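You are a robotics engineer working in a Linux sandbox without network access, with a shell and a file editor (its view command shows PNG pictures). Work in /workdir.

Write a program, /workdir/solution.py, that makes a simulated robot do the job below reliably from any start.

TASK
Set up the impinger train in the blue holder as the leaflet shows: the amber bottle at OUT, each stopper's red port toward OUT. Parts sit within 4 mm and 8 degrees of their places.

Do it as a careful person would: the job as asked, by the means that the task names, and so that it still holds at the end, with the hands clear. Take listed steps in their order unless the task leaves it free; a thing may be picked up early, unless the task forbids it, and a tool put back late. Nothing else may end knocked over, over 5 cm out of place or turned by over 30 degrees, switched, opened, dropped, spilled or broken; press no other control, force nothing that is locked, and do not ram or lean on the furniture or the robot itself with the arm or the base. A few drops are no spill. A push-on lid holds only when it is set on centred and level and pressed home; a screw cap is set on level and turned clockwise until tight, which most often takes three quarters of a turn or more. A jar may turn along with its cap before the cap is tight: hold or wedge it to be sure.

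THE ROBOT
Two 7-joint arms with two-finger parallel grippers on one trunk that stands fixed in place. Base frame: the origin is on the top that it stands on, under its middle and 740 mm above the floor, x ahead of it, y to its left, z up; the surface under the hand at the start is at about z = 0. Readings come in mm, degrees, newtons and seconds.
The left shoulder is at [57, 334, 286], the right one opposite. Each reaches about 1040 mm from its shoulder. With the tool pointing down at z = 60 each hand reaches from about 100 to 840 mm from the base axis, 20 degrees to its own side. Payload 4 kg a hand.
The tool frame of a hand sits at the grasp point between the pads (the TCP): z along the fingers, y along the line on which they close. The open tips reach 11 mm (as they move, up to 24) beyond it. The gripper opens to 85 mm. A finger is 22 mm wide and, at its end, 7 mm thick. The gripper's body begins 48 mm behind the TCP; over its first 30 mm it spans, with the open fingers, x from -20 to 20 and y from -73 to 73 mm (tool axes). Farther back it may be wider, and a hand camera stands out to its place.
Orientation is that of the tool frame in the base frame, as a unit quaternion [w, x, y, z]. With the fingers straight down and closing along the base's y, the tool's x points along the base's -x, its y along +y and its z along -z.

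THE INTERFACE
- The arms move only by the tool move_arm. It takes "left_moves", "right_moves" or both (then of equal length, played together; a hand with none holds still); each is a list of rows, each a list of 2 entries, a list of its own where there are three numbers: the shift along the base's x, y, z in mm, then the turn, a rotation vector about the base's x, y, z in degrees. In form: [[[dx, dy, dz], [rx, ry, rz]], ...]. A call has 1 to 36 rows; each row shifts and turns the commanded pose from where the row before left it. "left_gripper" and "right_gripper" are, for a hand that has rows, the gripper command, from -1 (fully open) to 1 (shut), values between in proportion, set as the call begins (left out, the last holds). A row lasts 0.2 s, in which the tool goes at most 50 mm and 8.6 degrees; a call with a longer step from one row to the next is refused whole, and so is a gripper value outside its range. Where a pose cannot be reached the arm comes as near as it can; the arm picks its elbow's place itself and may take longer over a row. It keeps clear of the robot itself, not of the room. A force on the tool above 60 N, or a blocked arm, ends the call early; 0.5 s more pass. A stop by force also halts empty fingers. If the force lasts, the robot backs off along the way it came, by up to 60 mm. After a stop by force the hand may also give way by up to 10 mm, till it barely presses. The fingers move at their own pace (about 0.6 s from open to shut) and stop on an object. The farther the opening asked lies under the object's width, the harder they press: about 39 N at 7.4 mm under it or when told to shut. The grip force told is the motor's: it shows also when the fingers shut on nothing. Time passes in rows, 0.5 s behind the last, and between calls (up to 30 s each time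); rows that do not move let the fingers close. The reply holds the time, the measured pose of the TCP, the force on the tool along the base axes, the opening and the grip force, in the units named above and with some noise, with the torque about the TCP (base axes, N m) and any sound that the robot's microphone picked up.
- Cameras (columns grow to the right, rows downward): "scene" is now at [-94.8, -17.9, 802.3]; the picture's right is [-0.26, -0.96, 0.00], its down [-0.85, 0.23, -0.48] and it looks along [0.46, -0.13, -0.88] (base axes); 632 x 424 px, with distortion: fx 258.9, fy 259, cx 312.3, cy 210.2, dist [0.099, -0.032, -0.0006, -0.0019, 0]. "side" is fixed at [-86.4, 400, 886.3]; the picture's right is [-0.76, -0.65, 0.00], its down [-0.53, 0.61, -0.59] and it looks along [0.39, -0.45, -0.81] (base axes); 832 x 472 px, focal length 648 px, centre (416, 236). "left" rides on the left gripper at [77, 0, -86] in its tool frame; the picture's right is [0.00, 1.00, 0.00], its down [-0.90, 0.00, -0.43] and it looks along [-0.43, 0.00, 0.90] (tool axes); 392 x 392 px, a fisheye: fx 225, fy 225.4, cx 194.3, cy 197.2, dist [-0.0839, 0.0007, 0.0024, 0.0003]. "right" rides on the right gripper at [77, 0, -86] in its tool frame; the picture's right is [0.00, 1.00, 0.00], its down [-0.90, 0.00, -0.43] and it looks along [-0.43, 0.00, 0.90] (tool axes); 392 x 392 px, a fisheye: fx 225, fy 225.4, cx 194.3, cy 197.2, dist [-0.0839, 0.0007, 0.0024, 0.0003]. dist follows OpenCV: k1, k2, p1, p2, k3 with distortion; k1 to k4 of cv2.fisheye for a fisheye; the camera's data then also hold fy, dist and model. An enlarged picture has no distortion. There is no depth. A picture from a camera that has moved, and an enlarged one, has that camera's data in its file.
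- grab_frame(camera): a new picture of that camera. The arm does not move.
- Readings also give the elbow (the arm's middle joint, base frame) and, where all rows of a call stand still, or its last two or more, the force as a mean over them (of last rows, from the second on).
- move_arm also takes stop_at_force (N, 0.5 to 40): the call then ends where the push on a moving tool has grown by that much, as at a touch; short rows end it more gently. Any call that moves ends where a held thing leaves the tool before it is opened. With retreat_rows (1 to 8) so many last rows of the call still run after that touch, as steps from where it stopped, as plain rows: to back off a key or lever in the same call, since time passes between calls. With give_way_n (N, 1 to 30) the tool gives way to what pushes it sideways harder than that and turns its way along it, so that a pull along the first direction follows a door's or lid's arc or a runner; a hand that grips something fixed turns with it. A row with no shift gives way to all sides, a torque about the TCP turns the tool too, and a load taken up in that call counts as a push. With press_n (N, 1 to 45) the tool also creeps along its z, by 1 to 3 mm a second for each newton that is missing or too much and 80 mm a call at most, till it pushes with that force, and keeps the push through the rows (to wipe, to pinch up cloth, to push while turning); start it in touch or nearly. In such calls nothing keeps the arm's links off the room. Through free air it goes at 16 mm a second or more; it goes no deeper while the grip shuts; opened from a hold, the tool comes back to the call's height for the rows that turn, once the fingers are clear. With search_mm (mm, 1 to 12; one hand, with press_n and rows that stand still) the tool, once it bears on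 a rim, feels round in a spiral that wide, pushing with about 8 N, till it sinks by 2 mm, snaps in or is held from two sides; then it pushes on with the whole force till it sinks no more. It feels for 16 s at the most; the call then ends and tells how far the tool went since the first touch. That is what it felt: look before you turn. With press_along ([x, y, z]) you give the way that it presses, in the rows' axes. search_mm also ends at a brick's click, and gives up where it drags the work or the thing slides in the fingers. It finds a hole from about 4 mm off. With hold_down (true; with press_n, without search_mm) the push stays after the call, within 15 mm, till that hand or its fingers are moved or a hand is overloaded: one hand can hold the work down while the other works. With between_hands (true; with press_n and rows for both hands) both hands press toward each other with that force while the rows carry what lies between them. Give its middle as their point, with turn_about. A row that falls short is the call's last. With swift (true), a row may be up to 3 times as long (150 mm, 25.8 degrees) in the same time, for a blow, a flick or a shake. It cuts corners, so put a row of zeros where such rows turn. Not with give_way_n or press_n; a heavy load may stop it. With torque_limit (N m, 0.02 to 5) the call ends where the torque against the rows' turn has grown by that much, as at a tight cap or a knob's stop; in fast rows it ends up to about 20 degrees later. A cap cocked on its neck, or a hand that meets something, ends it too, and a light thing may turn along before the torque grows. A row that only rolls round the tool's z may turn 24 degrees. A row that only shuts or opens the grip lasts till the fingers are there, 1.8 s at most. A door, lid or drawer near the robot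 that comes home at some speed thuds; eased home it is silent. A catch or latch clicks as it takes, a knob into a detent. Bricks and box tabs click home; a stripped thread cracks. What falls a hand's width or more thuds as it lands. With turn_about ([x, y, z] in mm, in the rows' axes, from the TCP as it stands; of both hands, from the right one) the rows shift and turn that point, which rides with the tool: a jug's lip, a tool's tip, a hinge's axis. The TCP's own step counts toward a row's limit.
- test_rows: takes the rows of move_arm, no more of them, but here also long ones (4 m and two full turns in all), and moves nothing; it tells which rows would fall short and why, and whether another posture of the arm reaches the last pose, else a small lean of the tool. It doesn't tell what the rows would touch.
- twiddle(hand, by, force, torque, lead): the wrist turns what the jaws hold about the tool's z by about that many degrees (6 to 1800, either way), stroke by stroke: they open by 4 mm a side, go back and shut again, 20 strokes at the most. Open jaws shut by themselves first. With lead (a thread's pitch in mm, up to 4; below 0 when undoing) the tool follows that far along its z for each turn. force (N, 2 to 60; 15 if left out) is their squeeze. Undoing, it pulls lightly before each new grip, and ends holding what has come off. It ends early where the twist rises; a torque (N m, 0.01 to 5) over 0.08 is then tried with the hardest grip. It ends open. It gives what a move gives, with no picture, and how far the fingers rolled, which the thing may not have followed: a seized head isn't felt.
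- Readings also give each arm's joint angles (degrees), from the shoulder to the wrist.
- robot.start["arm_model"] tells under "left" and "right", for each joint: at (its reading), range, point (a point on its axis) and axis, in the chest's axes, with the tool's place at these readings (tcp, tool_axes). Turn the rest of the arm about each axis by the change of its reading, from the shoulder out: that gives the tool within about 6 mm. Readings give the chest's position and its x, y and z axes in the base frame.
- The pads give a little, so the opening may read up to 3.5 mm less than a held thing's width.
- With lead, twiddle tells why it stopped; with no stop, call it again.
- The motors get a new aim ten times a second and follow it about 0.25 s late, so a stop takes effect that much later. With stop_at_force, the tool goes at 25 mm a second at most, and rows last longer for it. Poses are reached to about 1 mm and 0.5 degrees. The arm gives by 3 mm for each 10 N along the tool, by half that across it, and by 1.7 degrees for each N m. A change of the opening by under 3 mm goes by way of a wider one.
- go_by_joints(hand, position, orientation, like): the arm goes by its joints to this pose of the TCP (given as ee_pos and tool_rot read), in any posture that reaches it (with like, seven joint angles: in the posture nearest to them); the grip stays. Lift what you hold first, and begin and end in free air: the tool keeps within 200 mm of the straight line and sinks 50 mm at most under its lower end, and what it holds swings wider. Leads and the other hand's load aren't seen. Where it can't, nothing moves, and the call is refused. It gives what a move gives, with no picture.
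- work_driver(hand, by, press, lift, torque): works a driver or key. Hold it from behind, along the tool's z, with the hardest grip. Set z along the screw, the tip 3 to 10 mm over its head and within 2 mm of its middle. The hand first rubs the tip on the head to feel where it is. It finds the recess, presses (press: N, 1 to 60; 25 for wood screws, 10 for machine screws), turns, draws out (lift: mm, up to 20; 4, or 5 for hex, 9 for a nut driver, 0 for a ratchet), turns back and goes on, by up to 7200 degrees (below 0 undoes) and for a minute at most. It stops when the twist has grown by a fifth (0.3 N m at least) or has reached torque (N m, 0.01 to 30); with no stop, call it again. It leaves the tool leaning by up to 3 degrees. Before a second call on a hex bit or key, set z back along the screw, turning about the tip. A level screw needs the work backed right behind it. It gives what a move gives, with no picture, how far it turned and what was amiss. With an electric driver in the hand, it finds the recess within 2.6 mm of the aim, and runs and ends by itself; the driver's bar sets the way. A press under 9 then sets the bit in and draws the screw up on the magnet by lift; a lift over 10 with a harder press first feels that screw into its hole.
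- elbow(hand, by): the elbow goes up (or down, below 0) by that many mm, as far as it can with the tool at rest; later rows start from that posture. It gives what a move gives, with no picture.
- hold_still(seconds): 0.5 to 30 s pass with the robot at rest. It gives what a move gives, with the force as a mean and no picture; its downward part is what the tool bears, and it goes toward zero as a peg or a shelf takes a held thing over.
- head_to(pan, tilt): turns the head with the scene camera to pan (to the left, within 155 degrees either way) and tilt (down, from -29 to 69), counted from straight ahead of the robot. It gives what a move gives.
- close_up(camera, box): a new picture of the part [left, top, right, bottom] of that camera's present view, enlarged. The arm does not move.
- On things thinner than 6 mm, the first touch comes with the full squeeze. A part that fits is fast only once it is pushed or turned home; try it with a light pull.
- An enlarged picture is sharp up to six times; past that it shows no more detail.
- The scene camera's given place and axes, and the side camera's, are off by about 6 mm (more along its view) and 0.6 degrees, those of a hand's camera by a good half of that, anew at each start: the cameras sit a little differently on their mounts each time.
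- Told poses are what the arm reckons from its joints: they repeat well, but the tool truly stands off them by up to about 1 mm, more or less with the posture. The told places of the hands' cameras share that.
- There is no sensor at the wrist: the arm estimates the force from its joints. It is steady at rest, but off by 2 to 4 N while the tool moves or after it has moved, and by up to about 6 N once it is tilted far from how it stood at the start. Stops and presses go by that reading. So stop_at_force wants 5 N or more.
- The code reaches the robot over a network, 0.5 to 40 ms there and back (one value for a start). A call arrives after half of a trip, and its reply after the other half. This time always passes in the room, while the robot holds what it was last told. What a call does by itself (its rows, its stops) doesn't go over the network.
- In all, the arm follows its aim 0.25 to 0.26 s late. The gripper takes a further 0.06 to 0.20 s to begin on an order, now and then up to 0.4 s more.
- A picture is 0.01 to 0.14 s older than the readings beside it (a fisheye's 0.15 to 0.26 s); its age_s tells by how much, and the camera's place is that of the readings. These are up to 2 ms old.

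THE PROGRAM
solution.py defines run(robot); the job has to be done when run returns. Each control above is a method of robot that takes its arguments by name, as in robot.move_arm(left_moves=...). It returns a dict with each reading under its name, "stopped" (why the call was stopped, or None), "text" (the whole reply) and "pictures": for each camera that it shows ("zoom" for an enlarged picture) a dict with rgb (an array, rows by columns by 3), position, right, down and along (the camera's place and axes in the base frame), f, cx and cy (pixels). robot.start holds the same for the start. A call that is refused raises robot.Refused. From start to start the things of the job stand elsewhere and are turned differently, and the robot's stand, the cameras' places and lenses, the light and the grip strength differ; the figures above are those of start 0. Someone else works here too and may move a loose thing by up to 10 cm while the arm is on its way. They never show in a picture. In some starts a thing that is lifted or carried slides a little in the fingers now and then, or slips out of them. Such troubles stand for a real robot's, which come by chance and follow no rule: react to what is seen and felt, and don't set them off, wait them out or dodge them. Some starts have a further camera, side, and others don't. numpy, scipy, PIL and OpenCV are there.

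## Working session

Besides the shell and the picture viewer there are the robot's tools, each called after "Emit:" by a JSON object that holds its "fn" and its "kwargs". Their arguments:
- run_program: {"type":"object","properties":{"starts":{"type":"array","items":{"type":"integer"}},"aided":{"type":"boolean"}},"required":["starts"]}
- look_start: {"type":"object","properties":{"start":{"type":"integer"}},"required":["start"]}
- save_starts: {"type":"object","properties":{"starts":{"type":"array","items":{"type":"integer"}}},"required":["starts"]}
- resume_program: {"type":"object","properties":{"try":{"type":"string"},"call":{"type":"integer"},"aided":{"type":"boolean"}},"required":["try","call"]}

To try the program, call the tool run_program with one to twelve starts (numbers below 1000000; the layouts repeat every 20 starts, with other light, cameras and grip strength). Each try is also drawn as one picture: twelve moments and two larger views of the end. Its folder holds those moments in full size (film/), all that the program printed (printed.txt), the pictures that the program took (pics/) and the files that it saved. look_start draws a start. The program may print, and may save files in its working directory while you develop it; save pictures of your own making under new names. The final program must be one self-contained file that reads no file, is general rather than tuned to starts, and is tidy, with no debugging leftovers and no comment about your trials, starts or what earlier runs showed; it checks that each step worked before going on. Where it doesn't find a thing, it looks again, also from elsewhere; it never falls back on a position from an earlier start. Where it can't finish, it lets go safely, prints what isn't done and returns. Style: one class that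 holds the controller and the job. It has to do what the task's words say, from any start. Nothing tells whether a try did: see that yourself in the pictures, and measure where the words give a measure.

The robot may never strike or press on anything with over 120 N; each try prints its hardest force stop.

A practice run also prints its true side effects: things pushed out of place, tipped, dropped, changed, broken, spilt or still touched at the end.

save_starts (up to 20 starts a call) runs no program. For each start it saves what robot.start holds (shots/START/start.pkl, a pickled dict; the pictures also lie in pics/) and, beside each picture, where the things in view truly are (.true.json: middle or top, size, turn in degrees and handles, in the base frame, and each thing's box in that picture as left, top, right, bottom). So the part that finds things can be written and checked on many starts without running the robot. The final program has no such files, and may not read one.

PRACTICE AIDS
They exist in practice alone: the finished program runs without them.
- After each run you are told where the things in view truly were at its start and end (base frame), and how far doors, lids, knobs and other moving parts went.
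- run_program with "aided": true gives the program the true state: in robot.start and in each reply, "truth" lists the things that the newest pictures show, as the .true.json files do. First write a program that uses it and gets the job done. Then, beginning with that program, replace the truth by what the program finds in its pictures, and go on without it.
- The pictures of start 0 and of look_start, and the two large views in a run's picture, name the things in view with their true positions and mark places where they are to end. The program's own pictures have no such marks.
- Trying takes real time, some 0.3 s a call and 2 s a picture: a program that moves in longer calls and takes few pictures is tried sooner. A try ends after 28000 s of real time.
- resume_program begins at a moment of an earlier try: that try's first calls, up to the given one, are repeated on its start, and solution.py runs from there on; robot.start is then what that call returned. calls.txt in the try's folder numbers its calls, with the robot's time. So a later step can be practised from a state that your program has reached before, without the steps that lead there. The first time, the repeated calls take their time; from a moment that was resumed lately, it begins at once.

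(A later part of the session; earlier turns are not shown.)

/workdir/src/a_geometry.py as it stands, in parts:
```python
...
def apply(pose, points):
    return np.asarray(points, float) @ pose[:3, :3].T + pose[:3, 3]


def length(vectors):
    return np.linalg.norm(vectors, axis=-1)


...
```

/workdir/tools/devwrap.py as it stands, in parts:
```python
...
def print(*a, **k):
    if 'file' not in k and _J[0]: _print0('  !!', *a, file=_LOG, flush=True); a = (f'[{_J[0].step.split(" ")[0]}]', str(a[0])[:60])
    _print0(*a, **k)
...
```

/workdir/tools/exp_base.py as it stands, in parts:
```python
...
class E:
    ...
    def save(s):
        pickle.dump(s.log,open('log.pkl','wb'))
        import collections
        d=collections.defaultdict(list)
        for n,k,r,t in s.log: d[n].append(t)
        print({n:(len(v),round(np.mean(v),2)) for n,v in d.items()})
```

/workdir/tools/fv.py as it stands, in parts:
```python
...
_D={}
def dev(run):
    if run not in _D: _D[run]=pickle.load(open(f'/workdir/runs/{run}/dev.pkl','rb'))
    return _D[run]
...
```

```bash
cd /workdir; cat src/c_find.py src/d_arm.py src/d_station.py; cat tools/fv.py; cat tools/devwrap.py
```

```text
# ---------------------------------------------------------------- finding loose parts

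def colour_match(pic, what, pose):
    """How well the part's coloured piece fills a patch of its colour, up to 1."""
    if what.colour is None:
        mask = ~(tint(pic, "amber") | tint(pic, "red"))
    else:
        mask = tint(pic, what.colour)
    body, piece = np.zeros((2, *mask.shape), np.uint8)
    for s in what.form.solids:
        hull = cv2.convexHull(project(pic, apply(pose, np.vstack(s.ends))).round().astype(np.int32))
        cv2.fillConvexPoly(body, hull, 1)
        if s is what.form.solids[0]:
            piece[:] = body
    if not piece.any():
        return 0.0
    if what.colour is None:
        return 1 - 5 * (~mask[piece > 0]).mean()
    away = cv2.distanceTransform(1 - body, cv2.DIST_L2, 3) / scale_at(pic, pose[:3, 3])
    around = (away > 2) & (away < 7)
    return mask[piece > 0].mean() - 1.5 * mask[around].sum() / max(around.sum(), 1)


def seen_as(what, pose):
    """A tube that stands in its rack shows only its head."""
    return TUBE_HEAD if what is TUBE and pose[2, 2] > 0.9 else what.form


def in_full(pic, what, pose):
    corners = np.vstack([end[::6] for s in seen_as(what, pose).solids for end in s.ends])
    return within(pic, project(pic, apply(pose, corners)), -3).all()


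def resting_fit(pic, what, pose, step, screen, reaches=(3, 2, 1.5)):
    """Fits a part that rests on the table."""
    standing = pose[2, 2] > 0.99
    centre = apply(pose, what.mark)
    freedom = [5, 5, 0, 0, 0, 0 if standing and what.period == 15 else 10]
    pose = align([(pic, seen_as(what, pose))], pose, shift(*centre), freedom, reaches, step, screen)
    if what is STOPPER and not standing:
        pose = align([(pic, what.form)], pose, pose, [0, 0, 0, 0, 0, 20], reaches, step, screen)
    return pose


def match(pic, what, pixel, reach, ways, screen):
    """The resting pose in which a part explains the picture best near a pixel, and its score."""
    best = SimpleNamespace(kind=what, pose=None, score=0.0)
    for poses in ways:
        tries = []
        for pose in poses:
            mark = apply(pose, what.mark)
            point = on_level(pic, pixel, mark[2])
            shifts = shifts_within((reach, reach, 0), 1.3) / scale_at(pic, point)
            tries.append(best_shift([(pic, seen_as(what, pose))], shift(*(point - mark)) @ pose, shifts, 2.5))
        for merit, pose in sorted(tries, key=lambda t: -t[0])[:2]:
            if merit > 0.2:
                pose = resting_fit(pic, what, pose, 1.5, screen)
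                score = agreement(pic, seen_as(what, pose), pose, 1.5, screen)
                score *= np.clip(colour_match(pic, what, pose) / 0.55, 0, 1)
                if score > best.score:
                    best.pose, best.score = pose, score
        if best.score > 0.68:
            break
    return best


def seeds(pic, what):
    """Pixels at which a part of this kind may be, each with how far off it may be."""
    if what.colour is None:
        busy = cv2.blur(length(edge_field(pic, 1.0)), (41, 41))
        pixels = grid(*[np.arange(14, size, 28) for size in busy.shape[::-1]]).reshape(-1, 2)
        return [(pixel, 15) for pixel in pixels if busy[pixel[1], pixel[0]] > 0.06]
    mask = tint(pic, what.colour).astype(np.uint8)
    mask = cv2.morphologyEx(mask, cv2.MORPH_CLOSE, np.ones((3, 3)))
    mask = cv2.morphologyEx(mask, cv2.MORPH_OPEN, np.ones((3, 3)))
    piece = what.form.solids[0]
    if what.colour == "black":  # it runs into shadows, so the thickest spots count instead of the middles
        radius = piece.radii[0] * scale_at(pic, on_level(pic, np.array(mask.shape[::-1]) / 2, what.mark[2]))
        depth = cv2.GaussianBlur(cv2.distanceTransform(np.pad(mask, 1), cv2.DIST_L2, 5)[1:-1, 1:-1], (0, 0), 1.5)
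        peaks = (depth == ndimage.maximum_filter(depth, 2 * round(radius) + 1)) & (abs(depth / radius - 1) < 0.6)
        return [(pixel, round(0.5 * radius) + 2) for pixel in np.argwhere(peaks)[:30, ::-1].astype(float)]
    _, _, stats, centres = cv2.connectedComponentsWithStats(mask)
    found = []
    for area, centre in zip(stats[1:, cv2.CC_STAT_AREA], centres[1:]):
        scale = scale_at(pic, on_level(pic, centre, what.mark[2]))
        if 0.6 * piece.radii[0] ** 2 < area / scale ** 2 < 8 * piece.radii[0] * (piece.radii[0] + piece.long):
            found.append((centre, round(0.3 * piece.long * scale) + 2))
    return found


def mark_of(part):
    return apply(part.pose, part.kind.mark)


def overlap(a, b):
    """Whether two finds claim the same room."""
    radii = sum(part.kind.form.solids[0].radii[0] for part in (a, b))
    return length((mark_of(a) - mark_of(b))[:2]) < max(radii, 16) - 2


def detect(pic, kinds, allowed, screen, fallen):
    """The parts of these kinds in a picture, at points that allowed accepts; lying clear bottles only with fallen."""
    finds = []
    for what in kinds:
        ways = what.rests if what.colour or fallen else what.rests[:1]
        for pixel, reach in seeds(pic, what):
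            if within(pic, pixel, 10) and allowed(on_level(pic, pixel, what.mark[2]), pic.eye):
                finds.append(match(pic, what, pixel, reach, ways, screen))
    parts = []
    for find in sorted(finds, key=lambda find: -find.score):
        if find.score > 0.3 and allowed(mark_of(find), pic.eye) and not any(overlap(find, part) for part in parts):
            parts.append(find)
    return [part for part in parts if in_full(pic, part.kind, part.pose)]


# ---------------------------------------------------------------- arm and gripper

UPPER_ARM, FOREARM, HAND = 421, 314, 309
STEEPEST = 56
OUTWARD = turn(180 * X)
CAMERA = shift(77, 0, -86) @ turn(-25.5 * Y) @ turn(90 * Z)


def shoulder(hand):
    return np.array([60.0, 330 * HANDS[hand], 286])


def posture(hand, poses):
    """The joint angles, with the elbow up, for tool poses, and how far they keep off the limits and the robot."""
    x, z = poses[..., :3, 0], poses[..., :3, 2]
    wrist = poses[..., :3, 3] - HAND * z - shoulder(hand)
    span, out = length(wrist), unit(wrist * [1, 1, 0])
    across = np.cross(Z, out)

    def corner(a, b, opposite):
        return np.arccos(np.clip((a * a + b * b - opposite * opposite) / (2 * a * b), -1, 1))

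    def about(axis, a, b):
        return np.arctan2((np.cross(a, b) * axis).sum(-1), (a * b).sum(-1))

    rise = np.arcsin(wrist[..., 2] / span) + corner(UPPER_ARM, span, FOREARM)
    fore = unit(wrist - UPPER_ARM * (np.cos(rise)[..., None] * out + np.sin(rise)[..., None] * Z))
    hinge = unit(np.cross(fore, z))
    upper = [about(Z, X, out), np.pi / 2 - rise, 0 * span, np.pi - corner(UPPER_ARM, FOREARM, span)]
    lower = [about(fore, across, hinge), about(hinge, fore, z), about(-z, np.cross(z, hinge), x)]
    angles = np.degrees(np.stack(upper + lower, -1))
    low, high = np.array([[-150, -60, -1e3, 14, -100, 8, -160], [150, 100, 1e3, 143, 100, 110, 160]])
    spine = poses[..., None, :3, 3] - z[..., None, :] * np.array([[75], [140], [220], [HAND]])
    columns = np.min([length((spine - column)[..., :2]) for column in (0, *map(shoulder, HANDS))], 0)
    room = (columns - np.where(spine[..., 2] > 170, 130, 116)).min(-1)
    return angles, np.minimum(np.minimum(angles - low, high - angles).min(-1), room / 2)


def swing(hand, start, end, roll_now, inward):
    """Poses from start to end that go round the arm's base, drawn inward, and keep the wrist's roll in range."""
    def spelled(pose, roll_near):
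        wrist = pose[:3, 3] - HAND * pose[:3, 2] - shoulder(hand)
        local = turn(-bearing(wrist) * Z) @ pose @ OUTWARD
        lean = unit(np.cross(Z, local[:3, 2])) * angle_between(Z, local[:3, 2])
        roll = roll_near + wrap(bearing((turn(-lean) @ local)[:3, 0]) - roll_near)
        return np.array([bearing(wrist), length(wrist[:2]), pose[2, 3], roll, *lean])

    poses = []
    ends = spelled(start, roll_now), spelled(end, posture(hand, end)[0][6])
    for angle, (way, radius, height, roll, *lean) in zip(np.linspace(0, np.pi, 25), np.linspace(*ends, 25)):
        radius -= np.clip(radius - 400, 0, inward * np.sin(angle))
        wrist = shift(*shoulder(hand)[:2]) @ turn(way * Z) @ shift(radius) @ turn(lean) @ turn(roll * Z)
        pose = wrist @ OUTWARD @ shift(z=HAND)
        pose[2, 3] = height
        poses.append(pose)
    return np.array(poses)


def rows_along(poses, pace):
    """Rows for move_arm that follow the poses at up to pace mm a row, gently at both ends."""
    turns = [turn_of(b @ inverse(a)) for a, b in zip(poses, poses[1:])]
    costs = np.maximum(length(np.diff([pose[:3, 3] for pose in poses], axis=0)) / pace, length(np.array(turns)) / 8)
    run = np.append(0, np.cumsum(costs + 1e-6))
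    count = 1
    while True:
        speeds = np.minimum(1, np.minimum(np.arange(count) + 1, count - np.arange(count)) / 2.5)
        if speeds.sum() >= run[-1]:
            break
        count += 1
    stops = [poses[0]]
    for at in np.cumsum(speeds) / speeds.sum() * run[-1]:
        i = int(np.clip(np.searchsorted(run, at) - 1, 0, len(turns) - 1))
        stops.append(between(poses[i], poses[i + 1], (at - run[i]) / (run[i + 1] - run[i])))
    return [[(b - a)[:3, 3].tolist(), turn_of(b @ inverse(a)).tolist()] for a, b in zip(stops, stops[1:])]


def fingertip(width):
    """How far the fingers reach beyond the TCP at this opening."""
    return np.sqrt(57.49 ** 2 - (width / 2 - 5.7) ** 2) - 33


def pad_edges(width):
    """The edges of the finger pads that the hand's own camera sees."""
    edges = np.array([[(11, 1.54, -35.5), (11, 1.54, -6)], [(11, 6.53, -35.5), (11, 6.53, -6)],
                      [(11, 2.5, -37.5), (11, 5.5, -37.5)], [(-11, 0, -33), (-11, 0, -6)], [(-5, 0, 0), (5, 0, 0)],
                      [(9.5, 2.5, -1.32), (9.5, 5.5, -1.32)]]) + [0, width / 2, fingertip(width) + 0.1]
    return shape(lines=[*edges, *(edges * [1, -1, 1])])


@lru_cache(None)
def tool_balls(width):
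    """The hand as balls: x, y, z and radius in the tool frame."""
    finger = [(x, 3.8, z, 3.9) for x in (-7, 0, 7) for z in (-4, -11, -18, -26, -34)]
    finger += [(0, 7.5, z, 7.5) for z in (-13, -22, -31)] + [(0, 19, -47, 13), (12, 7, -44, 8), (-12, 7, -44, 8)]
    half = np.vstack([np.array(finger) + [0, width / 2, fingertip(width), 0],
                      [(0, max(42, width / 2 + 12), -68, 21), (0, 22, -72, 20), (52, 22, -168, 31)]])
    body = [(0, 0, -100, 39), (82, 0, -98, 27), (50, 0, -112, 16)] + [(0, 0, -z, 48) for z in (140, 190, 245, 300)]
    return np.vstack([half, half * [1, -1, 1, 1], body])


def part_balls(what, pose):
    """A part as balls."""
    balls = []
    for s in what.form.solids:
        radius = max(s.radii)
        for along in np.linspace(0, s.long, 2 + int(s.long / 12)):
            balls.append((*apply(pose, s.start + along * s.axes[2]), radius))
    return np.array(balls)


def behind_fingers(tool, width, points, eye):
    """Which points the fingers or the palm hide from the eye."""
    points, eye = apply(inverse(tool), points), apply(inverse(tool), eye)
    ahead = points[:, None] + unit(eye - points)[:, None] * np.geomspace(0.5, 500, 110)[:, None]
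    x, y, z = abs(ahead[..., 0]), abs(ahead[..., 1]) - width / 2, ahead[..., 2] - fingertip(width)
    pad = (x < 11.3) & (y > -0.3) & (y < 7.8) & (z < 0.3) & (z > -38)
    link = (x < 8) & (y > 7) & (y < 15) & (z < -6) & (z > -44)
    knuckle = (x < 20) & (y > 0) & (y < 32) & (z < -36) & (z > -70)
    palm = (x < 38) & (y + width / 2 < 60) & (ahead[..., 2] < -62) & (ahead[..., 2] > -150)
    return (pad | link | knuckle | palm).any(1)


def grips(what):
    """How the fingers can hold a kind of part.

    Each grip has its height on the part, its turn, how far the tips reach past it, its width and its cost.
    """
    for lean in (0, 10, -10, 20, -20, 30, -30, 37, -37, 45, -45, 53, -53, 70, -70, 90, -90):
        tipped = turn((180 + lean) * Y)
        above_tips = 5 + np.cos(np.radians(lean)) + 6 * np.sin(np.radians(abs(lean)))
        if what is BEND:
            for way in (0, 180):
                yield 5 + above_tips, turn((way + 90) * Z) @ tipped, 6, 52, 100
                for roll in (0, 12, -12, 24, -24, 36, -36, 72, -72, 85, -85) * (abs(lean) < 60):
                    yield 34, turn(roll * X) @ turn(way * Z) @ tipped, 11, 12, abs(roll) * 0.7
        else:
            sunk = {BARB.name: 5, TUBE.name: 1.5}.get(what.name, 0) * (abs(lean) > 40)
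            for way in range(0, 360, 15):
                yield what.tips - sunk + above_tips, turn(way * Z) @ tipped, 6, what.width, 0


def lean_of(tools):
    return np.degrees(np.arccos(np.clip(-tools[..., 2, 2], -1, 1)))


def grasps(what, pose):
    """The ways to take a resting part: the tool's pose and the held point in its frame, the width and the cost."""
    ways = []
    for height, turned, beyond, width, cost in grips(what):
        tool = pose @ shift(z=height) @ turned @ shift(z=beyond - fingertip(width))
        balls = tool_balls(width)
        lift = 0.8 - (apply(tool, balls[:, :3])[:, 2] - balls[:, 3]).min()
        if lean_of(tool) < STEEPEST and lift < (1 if pose[2, 2] > 0.9 else 8):
            grasp = inverse(pose) @ shift(z=max(lift, 0)) @ tool
            cost += sum(lean + lean ** 2 / 90 for lean in (lean_of(tool), lean_of(grasp)))
            ways.append(SimpleNamespace(grasp=grasp, point=height * Z, width=width, cost=cost))
    return ways


# ---------------------------------------------------------------- the station

def flat(lines, pose):
    return shape(lines=[apply(pose, [(x, y, 0) for x, y in line]) for line in lines])


def rectangle(x0, x1, y0, y1):
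    return [(x0, y0), (x1, y0), (x1, y1), (x0, y1), (x0, y0)]


def fixture(form, middle, half):
    """A thing that stays where it is, with the box that it fills."""
    return SimpleNamespace(form=form, middle=middle, half=np.array(half, float))


HOLES = [(i - 1.5) * PITCH for i in range(4)]
SHEET = shift(z=5) @ turn(60 * X)
HOLDER_LINES = [rectangle(-125, 125, -30, 30)] + [ring((x, 0, 0), 18.4)[:, :2] for x in HOLES]
LEAFLET_LINES = ([rectangle(-210, 210, 0, 297)] + [[(-202, y), (202, y)] for y in (137, 268)]
                 + [[(x, 8), (x, 268)] for x in (-101, 0, 101)])
HOLDER = fixture(flat(HOLDER_LINES, shift(z=HOLDER_TOP)), shift(z=HOLDER_TOP / 2), (125, 30, HOLDER_TOP / 2))
LEAFLET = fixture(flat(LEAFLET_LINES, SHEET), SHEET @ shift(0, 148, -120), (215, 155, 124))
PLATE = fixture(flat([rectangle(-37, 37, -95, 95)], shift(z=12)), shift(z=6), (38, 96, 7))
RACK = fixture(None, shift(z=53), (82, 17, 53))
WALL = fixture(None, shift(0, 720, 400), (2000, 300, 600))
ROBOT = [s for hand in HANDS for s in (solid((*shoulder(hand)[:2], 0), (*shoulder(hand)[:2], 220), 48),
                                       solid((*shoulder(hand)[:2], 220), (*shoulder(hand)[:2], 340), 62))]
ROBOT += [solid((0, 0, 0), (0, 0, 115), 62), solid((-20, 0, 115), (-100, 0, 800), 45)]


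def spot(pic, form, guess, reach, yaws, step):
    """The pose of a fixture within a reach of a guess, or None."""
    views = [(shrunk(pic, 1.5 / step / scale_at(pic, guess[:3, 3])), form)]
    shifts = shifts_within((reach, reach, 0), step)
    tries = [best_shift(views, guess @ turn(yaw * Z), shifts, 2.5 * step) for yaw in yaws]
    pose = max(tries, key=lambda attempt: attempt[0])[1]
    for shown in (views, [(pic, form)]):
        pose = align(shown, pose, pose, (5, 5, 0, 0, 0, 3), (3, 2, 2), 3)
    return pose if agreement(*views[0], pose, 3) > 0.42 else None


def holder_in(pic):
    """The holder's pose, x to the right as the camera sees it, or None."""
    _, labels, stats, _ = cv2.connectedComponentsWithStats(tint(pic, "blue").astype(np.uint8))
    for label in 1 + np.argsort(-stats[1:, cv2.CC_STAT_AREA])[:6]:
        pixels = np.argwhere(labels == label)[:, ::-1]
        points = np.array([on_level(pic, pixel, HOLDER_TOP)[:2] for pixel in pixels[::1 + len(pixels) // 2000]])
        middle, sides, way = cv2.minAreaRect(points.astype(np.float32))
        if 215 < max(sides) < 300 and 45 < min(sides) < 110:
            pose = shift(*middle) @ turn((way + 90 * (sides[1] > sides[0])) * Z)
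            pose = pose if apply(inverse(pose), pic.eye)[1] < 0 else pose @ turn(180 * Z)
            pose = spot(pic, HOLDER.form, pose, 24, range(-3, 4), 1.5)
            if pose is not None:
                return pose
    return None


def shows_arrow(pic, holder):
    """Whether the holder's near side bears the IN -> OUT arrow, which reads from left to right."""
    face = apply(holder, grid(np.arange(-60, 60.0), [-30], np.arange(10, 32, 0.5))[:, 0])
    red = sample(pic.rgb[..., 0], project(pic, face)).astype(float)
    return np.median(red.max(1) / (np.median(red, 1) + 4)) > 1.4


def train(holder):
    """The leaflet's steps in order. A slot's part goes depth mm into sockets, which are points on earlier parts."""
    def slot(what, depth, *sockets):
        slots.append(SimpleNamespace(number=len(slots), kind=what, depth=depth, sockets=sockets, part=None,
                                     done=False, tries=0, jams=0))
        return slots[-1]

    slots, base = [], SimpleNamespace(part=holder)
    port, bore, head = (PORT, 0, 40), (-PORT, 0, 24), (-PORT, 0, 40)
    bottles = [slot(what, HOLDER_TOP - FLOOR, (base, (x, 0, HOLDER_TOP)))
               for what, x in zip((CLEAR, CLEAR, CLEAR, AMBER), HOLES)]
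    stoppers = [slot(STOPPER, PLUG, (bottle, (0, 0, 100))) for bottle in bottles]
    for stopper in stoppers:
        slot(TUBE, 100, (stopper, bore))
    for first, second in zip(stoppers, stoppers[1:]):
        slot(BEND, PLUG, (first, port), (second, head))
    slot(FILTER, PLUG, (stoppers[0], head))
    slot(BARB, PLUG, (stoppers[-1], port))
    return slots
exec(open('tools/dev.py').read())
from PIL import Image
FORMS={k.name:k.form for k in KINDS}; FORMS['head']=TUBE_HEAD; FORMS['holder']=HOLDER.form; FORMS['fitted']=FITTED.form; KN={k.name:k for k in KINDS}
_D={}
def dev(run):
    if run not in _D: _D[run]=pickle.load(open(f'/workdir/runs/{run}/dev.pkl','rb'))
    return _D[run]
_Z={}
def rgbof(run,n):
    if run not in _Z: _Z[run]=dict(zip([c[0] for c in dev(run)['calls'] if c[1]=='close_up'],sorted(glob.glob(f'/workdir/runs/{run}/pics/*_zoom.png'),key=lambda f:int(f.split('/')[-1].split('_')[0]))))
    return np.array(Image.open(_Z[run][n]).convert('RGB'))
def fits(run,n): return [f for f in dev(run)['fits'] if f['n'][-1]==n]
def picof(run,n):
    f=fits(run,n)[0]; p=picture(rgbof(run,n),*f['cams'][-1]); return p
OFF=1
def screen_of(f,extra=()):
    def hides(points,eye):
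        c=behind_fingers(f['tool'],f['width'],points,eye)
        for name,pose in extra: c|=hidden(KN[name].form.opaque,apply(inverse(pose),points),apply(inverse(pose),eye))
        return c
    return hides
def show(run,n,scale=1.25,draw=True):
    pic=picof(run,n); F=fits(run,n)
    if F[0]['name']=='note': return drawfit(pic,[(FORMS[a],p) for a,p,s in F[0]['finds']]*draw,scale,2.5,text=f'{n}')
    return drawfit(pic,[(FORMS[f['name']],f['pose']) for f in F]*draw,scale,1.5,screen_of(F[0]),.8,f'{n} '+' '.join(f"{f['score']:.2f}" for f in F))
if __name__=='__main__':
    ims=[]; draw=True
    for a in sys.argv[1:]:
        if a=='raw': draw=False
        elif '_' in a: run=a
        else: ims.append(show(run,int(a),draw=draw))
    mont('tmp/a.png',ims,4)


# ================= development logging (not part of the final file)
import pickle as _pk, time as _tm, traceback as _tb
np.set_printoptions(suppress=True, linewidth=200, precision=1)
_LOG = open('log.txt', 'w'); _FITS = []; _CALLS = []; _J = [None]
def _say(*a):
    print(*a, file=_LOG, flush=True)
_print0 = print
def print(*a, **k):
    if 'file' not in k and _J[0]: _print0('  !!', *a, file=_LOG, flush=True); a = (f'[{_J[0].step.split(" ")[0]}]', str(a[0])[:60])
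    _print0(*a, **k)
_locate0 = locate
def _name(form):
    return next((k.name for k in KINDS if k.form is form), 'head' if form is TUBE_HEAD else 'holder' if form is HOLDER.form else 'fitted')
def _truth(name, pose):
    key = {'clear bottle': 'clear', 'amber bottle': 'amber', 'head': 'dip', 'dip tube': 'dip', 'glass bend': 'bend', 'inlet filter': 'filter', 'hose barb': 'barb', 'fitted': 'stopper'}.get(name, name)
    c = apply(pose, [0, 0, {'clear': 50, 'amber': 50, 'dip': 58, 'filter': 23, 'barb': 23}.get(key, 20)])
    T = [t for t in _J[0].truth if key in t['name']]
    if not T: return f'c {c} yaw {bearing(pose[:3, 0]):.1f} tilt {angle_between(pose[:3, 2], Z):.1f}'
    t = min(T, key=lambda t: length(c - t['centre']))
    return f"c {c} err {c - t['centre']} yaw {bearing(pose[:3, 0]):.1f}/{t.get('yaw')} tilt {angle_between(pose[:3, 2], Z):.1f}/{t.get('tilt')}"
def locate(pic, form, guesses, frame, reach, freedom, screen):
    p, s = _locate0(pic, form, guesses, frame, reach, freedom, screen)
    j = _J[0]; import sys
    who = sys._getframe(1).f_code.co_name
    if who == 'sight': who = sys._getframe(2).f_code.co_name
    if who == 'fit': who = 'check_grip'
    wide = who == 'check_grip' and len(guesses) > 1
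    if who == 'check_grip' and not wide and sys._getframe(2).f_code.co_name == 'fit_near' and 'move' in sys._getframe(3).f_locals: who = 'recheck'
    pose = j.tool() @ j.held.taken if wide or who == 'recheck' else guesses[len(guesses) // 2 if who == 'shows_seated' else 0]
    n = _name(form); d = inverse(pose @ frame) @ p @ frame; who += '*' * wide
    if not wide and (who != 'recheck' or length(d[:3, 3]) > 3 or length(turn_of(d)) > 4): _say(f'   fit #{getattr(pic, "n", 0)} {who} {n} s {s:.2f} d {d[:3, 3]} r {turn_of(d)}', _truth(n, p))
    _FITS.append(dict(n=[getattr(pic, 'n', 0)], name=n, who=who, guess=pose, pose=p, score=s, frame=frame, reach=reach, freedom=freedom, tool=j.tool(), width=j.reading('width'),
                      cams=[(pic.pose, pic.focal, pic.centre)], held=j.held and (j.held.kind.name, j.held.pose, j.held.point, j.held.width), holder=j.holder.pose, hand=j.hand,
                      parts=[(p.kind.name, p.pose) for p in j.seated()], step=j.step))
    return p, s
def _short(parts):
    return ' '.join(f"{p.kind.name.split()[0][:5]}{'' if p.pose[2,2] > .9 else '_L'}({p.pose[0,3]:.0f},{p.pose[1,3]:.0f}):{p.score*100:.0f}" for p in parts)
_Base = ImpingerJob
class ImpingerJob(_Base):
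    def __init__(self, robot):
        super().__init__(robot); _J[0] = self; self.truth = robot.start.get('truth', []); self.n = 0; self.t0 = _tm.time(); self.step = ''
    def call(self, control, **k):
        self.n += 1
        try: r = super().call(control, **k)
        except self.robot.Refused as e:
            _say(self.n, control, 'REFUSED', e); raise
        self.truth = r.get('truth', self.truth)
        _CALLS.append((self.n, control, k, {a: b for a, b in r.items() if a != 'pictures'}))
        if control in ('move_arm', 'go_by_joints'):
            rows = k.get(f'{self.hand}_moves', []); d = np.sum([x[0] for x in rows], 0) if rows else ''
            extra = [l for l in r['text'].split('\n') if not l.startswith(('t:', 'left_', 'right_', 'chest', 'head pan', 'left joints', 'right joints'))]
            _say(self.n, f't{r["t"]:.0f}', self.hand[0], control[:4], len(rows), d, {a: (round(b, 2) if isinstance(b, float) else b) for a, b in k.items() if 'moves' not in a and control == 'move_arm'} or '',
                 '->', np.array(self.reading('ee_pos')), 'F', np.array(self.reading('ft_force')), 'w', self.reading('width'), self.reading('grip_force'), r['stopped'] or '', ' | '.join(extra)[:300])
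        return r
    def look(self, *a, **k):
        p = super().look(*a, **k); p.n = self.n; return p
    def note(self, pic, *a, **k):
        f = super().note(pic, *a, **k)
        _say(f'   note #{pic.n}', _short(f))
        _FITS.append(dict(n=[pic.n], name='note', who='note', cams=[(pic.pose, pic.focal, pic.centre)], finds=[(p.kind.name, p.pose, p.score) for p in f], step=self.step, tool=self.tool(), width=self.reading('width'),
                          holder=self.holder.pose, fixtures=[(('HOLDER', 'LEAFLET', 'PLATE', 'RACK', 'WALL')[[t.kind is k for k in (HOLDER, LEAFLET, PLATE, RACK, WALL)].index(True)], t.pose) for t in self.fixtures],
                          loose=[(p.kind.name, p.pose, p.score) for p in self.loose], parts=[(p.kind.name, p.pose) for p in self.seated()], hand=self.hand))
        return f
    def plan(self, part, slot, later=False):
        way = super().plan(part, slot, later); import sys
        if sys._getframe(1).f_code.co_name == 'move_aside': _say(f'  room? {part.kind.name} {part.pose[:3,3]} later {later} {way.hand} cost {way.cost:.0f}')
        if sys._getframe(1).f_code.co_name == 'grip':
            _say(f'  take {part.kind.name} {part.pose[:3,3]} {way.hand} cost {way.cost:.0f}', way.hand and f'lean {lean_of(part.pose@way.grasp):.0f}/{lean_of(way.grasp):.0f} w {way.width}')
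        return way
    def set_down(self, pose):
        _say('  set down', pose[:3, 3], 'up', pose[:3, 2]); return super().set_down(pose)
    def attempt(self, step, *a):
        slot = a[-1] if a and hasattr(a[-1], 'sockets') else None
        if slot:
            i = [s is slot for s in self.slots].index(True)
            self.step = f'{i + {"inspect": 20, "move_aside": 40}.get(step.__name__, 0)} {step.__name__} {slot.kind.name} try {slot.tries}'
            _say(f'== {self.step} real {_tm.time() - self.t0:.0f} cpu {_tm.process_time():.0f}')
        def traced(*a):
            try: step(*a)
            except (ValueError, LookupError, cv2.error): _say(_tb.format_exc()); raise
        try: return super().attempt(traced, *a)
        finally: self.dump()
    def survey(self, *a):
        super().survey(*a)
        _say('MAP', _short(self.loose))
        _say('FIX', [(t.pose[:3, 3].round(1).tolist(), round(float(bearing(t.pose[:3, 0])), 1)) for t in self.fixtures])
    def dump(self):
        _pk.dump(dict(fits=_FITS, calls=_CALLS, mounts=self.mounts), open('dev.pkl', 'wb'))
    def run(self):
        try: super().run()
        except Exception:
            _say(_tb.format_exc()); _print0(_tb.format_exc()[-600:])
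        _say('END real', round(_tm.time() - self.t0), 'cpu', round(_tm.process_time())); self.dump()
```

```bash
cd /workdir; python tools/fv.py 011_start12 97 99 105 107 && cp tmp/a.png tmp/b.png; python tools/fv.py raw 011_start12 97 99 115 117; python - <<'E'
from PIL import Image
a=Image.open('/workdir/tmp/b.png'); b=Image.open('/workdir/tmp/a.png')
c=Image.new('RGB',(max(a.width,b.width),a.height+b.height)); c.paste(a,(0,0)); c.paste(b,(0,a.height)); c.save('/workdir/tmp/c.png'); print(c.size)
E
sed -n 285,312p src/e_job.py
```

```text
(1960, 980)
        """A picture of a part that is not in the hand."""
        corners = apply(part.pose, np.vstack([end for s in seen_as(part.kind, part.pose).solids for end in s.ends]))
        middle = (corners.min(0) + corners.max(0)) / 2
        return self.look(middle, length(corners - middle).max() + 16)

    def sight(self, pic, part, reach, freedom, turns=((0, 0, 0),)):
        """Measures such a part; returns how well it shows.

        The turns are tried first. They and the freedom count about level axes, x along a part that lies.
        """
        level = shift(*mark_of(part)) @ turn(bearing(part.pose[:3, 2]) * Z)
        guesses = [level @ turn(turned) @ inverse(level) @ part.pose for turned in turns]
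        form, frame = seen_as(part.kind, part.pose), inverse(part.pose) @ level
        part.pose, score = locate(pic, form, guesses, frame, (reach, reach, 0), freedom, self.screen(part))
        return score

    # ------------------------------------------------------------ what stands where

    def seated(self, until=None):
        """The parts of the train as it stands now, or as it will stand when a slot's turn has come."""
        return without([slot.part for slot in self.slots if slot.done or until and slot.number < until.number], None)

    def solids(self, fixed, skip=(), until=None):
        """The parts, and with fixed the robot's own columns, as solids in the base frame."""
        sure = [part for part in self.loose if part.score > 0.42 or part.kind.colour and part.pose[2, 2] > 0.9]
        parts = without(sure + self.seated(until), *skip)
        return ROBOT * fixed + [solid(*apply(part.pose, [s.start, s.start + s.long * s.axes[2]]), max(s.radii))
                                for part in parts for s in part.kind.form.solids]
```

View /workdir/tmp/c.png

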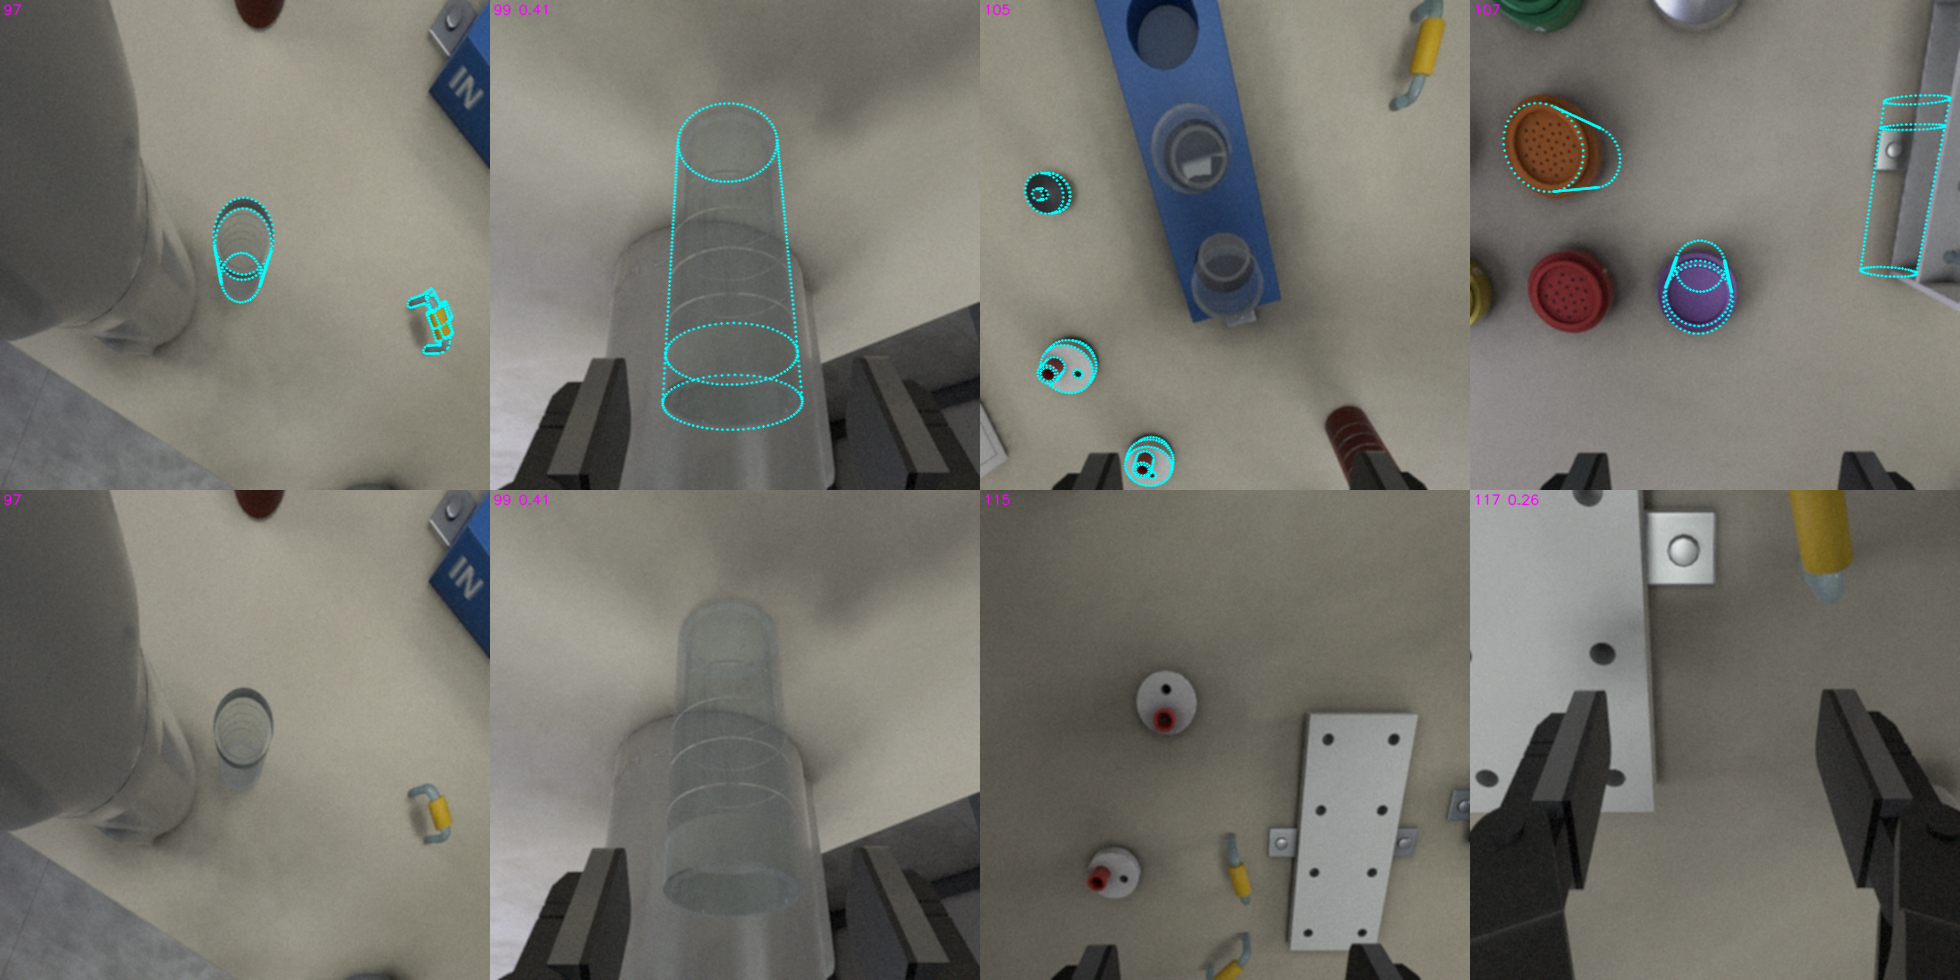

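```bash
cd /workdir; ls runs | tr '\n' ' '; cat > tools/t30.py <<'E'
exec(open('tools/fv.py').read().split("if __name__")[0])
import collections
key = {'clear bottle': 'clear', 'amber bottle': 'amber', 'dip tube': 'dip', 'glass bend': 'bend', 'inlet filter': 'filter', 'hose barb': 'barb','stopper':'stopper'}
S=collections.defaultdict(list); G=collections.defaultdict(list)
for d in sorted(glob.glob('runs/0*')):
    run=d.split('/')[-1]
    if int(run[:3])<int(sys.argv[1]) or not os.path.exists(d+'/dev.pkl'): continue
    D=dev(run); T={}; cur=[]
    for c in D['calls']:
        cur=c[3].get('truth',cur); T[c[0]]=cur
    for f in D['fits']:
        n=f['n'][-1]
        if f['name']=='note':
            close=bool(f['step'])
            for name,pose,s in f['finds']:
                c=apply(pose,[0,0,{'clear':50,'amber':50,'dip':58,'filter':23,'barb':23}.get(key[name],20)])
                ts=[t for t in T[n] if key[name] in t['name']]
                e=min([length(c-t['centre']) for t in ts],default=999)
                if name=='hose barb' and not ts: continue
                S[(name,'L' if pose[2,2]<.9 else 'U',close,e<12)].append(s)
        elif f['who']=='grip' and f['reach'][0]==7:
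            name={'head':'dip tube','fitted':'stopper'}.get(f['name'],f['name']); pose=f['pose']
            c=apply(pose,[0,0,{'clear':50,'amber':50,'dip':58,'filter':23,'barb':23}.get(key[name],20)])
            ts=[t for t in T[n] if key[name] in t['name']]
            e=min([length((c-t['centre'])[:2]) for t in ts],default=999)
            if name=='hose barb' and not ts: e=-1
            G[(name,e<4)].append((round(f['score'],2),run,n,round(e,1)))
    _D.clear()
for k in sorted(S):
    v=np.array(S[k]); print(k,len(v),np.round(np.percentile(v,[0,2,10,50,90,98,100]),2).tolist())
for k in sorted(G):
    v=sorted(G[k]); print(k,len(v),v[:5] if k[1] else v[::-1][:8])
E
python tools/t30.py 8
```

```text
002_start0 003_start0 004_start0 005_start0 005_start20 006_start0 006_start1 006_start2 006_start3 006_start4 006_start5 006_start6 006_start7 006_start8 006_start9 007_start0 007_start6 008_start0 008_start19 008_start2 008_start20 008_start3 008_start5 008_start6 008_start7 009_start1 009_start10 009_start13 009_start14 009_start15 009_start16 009_start18 009_start19 009_start3 009_start4 009_start5 009_start8 010_start1 011_start1 011_start11 011_start12 011_start14 011_start16 011_start17 011_start18 011_start22 011_start27 011_start3 011_start5 011_start8 Traceback (most recent call last):
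  File "/workdir/tools/t30.py", line 7, in <module>
    if int(run[:3])<int(sys.argv[1]) or not os.path.exists(d+'/dev.pkl'): continue
                                            ^^
NameError: name 'os' is not defined. Did you forget to import 'os'?
```

```bash
cd /workdir; sed -i 's/^import collections/import collections, os/' tools/t30.py; python tools/t30.py 8
```

```text
('amber bottle', 'U', False, np.False_) 3 [0.31, 0.31, 0.32, 0.37, 0.4, 0.41, 0.41]
('amber bottle', 'U', False, np.True_) 41 [0.62, 0.68, 0.74, 0.82, 0.87, 0.9, 0.91]
('amber bottle', 'U', True, np.False_) 6 [0.33, 0.33, 0.33, 0.4, 0.53, 0.55, 0.56]
('amber bottle', 'U', True, np.True_) 60 [0.72, 0.73, 0.79, 0.87, 0.92, 0.93, 0.94]
('clear bottle', 'L', True, np.False_) 475 [0.3, 0.3, 0.31, 0.35, 0.43, 0.68, 0.83]
('clear bottle', 'U', False, np.False_) 207 [0.3, 0.3, 0.31, 0.34, 0.45, 0.47, 0.58]
('clear bottle', 'U', False, np.True_) 140 [0.48, 0.52, 0.59, 0.69, 0.76, 0.77, 0.79]
('clear bottle', 'U', True, np.False_) 70 [0.3, 0.3, 0.31, 0.36, 0.5, 0.55, 0.65]
('clear bottle', 'U', True, np.True_) 116 [0.34, 0.45, 0.59, 0.68, 0.74, 0.77, 0.79]
('dip tube', 'U', False, np.True_) 195 [0.44, 0.47, 0.58, 0.7, 0.82, 0.85, 0.87]
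('dip tube', 'U', True, np.True_) 381 [0.38, 0.42, 0.53, 0.66, 0.82, 0.88, 0.93]
('glass bend', 'L', False, np.True_) 6 [0.49, 0.49, 0.49, 0.55, 0.62, 0.62, 0.62]
('glass bend', 'L', True, np.True_) 12 [0.58, 0.58, 0.59, 0.65, 0.68, 0.69, 0.69]
('glass bend', 'U', False, np.False_) 1 [0.4, 0.4, 0.4, 0.4, 0.4, 0.4, 0.4]
('glass bend', 'U', False, np.True_) 154 [0.47, 0.51, 0.58, 0.66, 0.72, 0.75, 0.79]
('glass bend', 'U', True, np.False_) 2 [0.32, 0.32, 0.32, 0.33, 0.34, 0.34, 0.34]
('glass bend', 'U', True, np.True_) 213 [0.47, 0.54, 0.58, 0.65, 0.72, 0.75, 0.77]
('inlet filter', 'L', False, np.False_) 39 [0.3, 0.3, 0.31, 0.35, 0.42, 0.5, 0.54]
('inlet filter', 'L', False, np.True_) 6 [0.44, 0.44, 0.44, 0.46, 0.51, 0.52, 0.52]
('inlet filter', 'L', True, np.False_) 47 [0.3, 0.3, 0.31, 0.35, 0.45, 0.48, 0.52]
('inlet filter', 'L', True, np.True_) 12 [0.34, 0.35, 0.38, 0.51, 0.62, 0.64, 0.64]
('inlet filter', 'U', False, np.False_) 1 [0.32, 0.32, 0.32, 0.32, 0.32, 0.32, 0.32]
('inlet filter', 'U', False, np.True_) 51 [0.41, 0.44, 0.56, 0.74, 0.82, 0.87, 0.92]
('inlet filter', 'U', True, np.False_) 3 [0.31, 0.32, 0.33, 0.4, 0.42, 0.43, 0.43]
('inlet filter', 'U', True, np.True_) 74 [0.31, 0.31, 0.46, 0.73, 0.82, 0.87, 0.91]
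('stopper', 'L', True, np.False_) 2 [0.34, 0.34, 0.35, 0.37, 0.39, 0.39, 0.39]
('stopper', 'L', True, np.True_) 5 [0.56, 0.57, 0.58, 0.64, 0.66, 0.67, 0.68]
('stopper', 'U', False, np.True_) 211 [0.52, 0.62, 0.67, 0.74, 0.82, 0.86, 0.88]
('stopper', 'U', True, np.True_) 246 [0.45, 0.65, 0.7, 0.76, 0.84, 0.9, 0.91]
('amber bottle', np.True_) 32 [(0.64, '008_start0', 118, np.float64(1.5)), (0.67, '009_start14', 116, np.float64(2.3)), (0.68, '009_start10', 114, np.float64(2.1)), (0.69, '011_start22', 114, np.float64(1.0)), (0.7, '011_start5', 115, np.float64(1.8))]
('clear bottle', np.False_) 8 [(0.43, '011_start12', 163, np.float64(248.8)), (0.33, '011_start12', 156, np.float64(284.0)), (0.3, '011_start12', 138, np.float64(198.4)), (0.26, '011_start12', 117, np.float64(311.7)), (0.25, '011_start12', 132, np.float64(273.1)), (0.22, '011_start12', 172, np.float64(313.0)), (0.17, '011_start12', 150, np.float64(264.6)), (0.14, '011_start12', 109, np.float64(386.4))]
('clear bottle', np.True_) 97 [(0.41, '011_start12', 99, np.float64(1.6)), (0.44, '009_start8', 96, np.float64(2.2)), (0.44, '011_start8', 95, np.float64(1.8)), (0.45, '011_start3', 94, np.float64(2.6)), (0.46, '009_start3', 98, np.float64(2.4))]
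('dip tube', np.True_) 124 [(0.65, '009_start13', 252, np.float64(1.9)), (0.65, '011_start16', 203, np.float64(0.7)), (0.65, '011_start17', 235, np.float64(1.0)), (0.66, '008_start7', 250, np.float64(1.6)), (0.66, '008_start7', 306, np.float64(1.8))]
('glass bend', np.True_) 88 [(0.56, '009_start5', 301, np.float64(2.3)), (0.58, '008_start5', 387, np.float64(1.5)), (0.58, '011_start5', 307, np.float64(1.5)), (0.61, '009_start4', 286, np.float64(0.7)), (0.62, '008_start3', 281, np.float64(1.1))]
('hose barb', True) 31 [(0.35, '011_start16', 61, -1), (0.41, '009_start14', 335, -1), (0.41, '009_start14', 347, -1), (0.41, '009_start14', 353, -1), (0.41, '009_start14', 359, -1)]
('inlet filter', np.False_) 3 [(0.13, '009_start18', 389, np.float64(629.4)), (0.11, '009_start18', 401, np.float64(634.9)), (0.09, '009_start18', 430, np.float64(637.7))]
('inlet filter', np.True_) 22 [(0.55, '011_start1', 317, np.float64(0.2)), (0.56, '009_start13', 435, np.float64(2.7)), (0.61, '011_start18', 349, np.float64(2.7)), (0.62, '011_start8', 311, np.float64(3.3)), (0.64, '009_start19', 340, np.float64(1.1))]
('stopper', np.False_) 2 [(0.11, '011_start18', 148, np.float64(92.9)), (0.09, '008_start2', 181, np.float64(57.3))]
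('stopper', np.True_) 130 [(0.51, '011_start22', 193, np.float64(2.0)), (0.62, '009_start8', 211, np.float64(1.8)), (0.64, '009_start8', 145, np.float64(1.6)), (0.64, '011_start8', 147, np.float64(1.8)), (0.65, '011_start22', 208, np.float64(0.3))]
```

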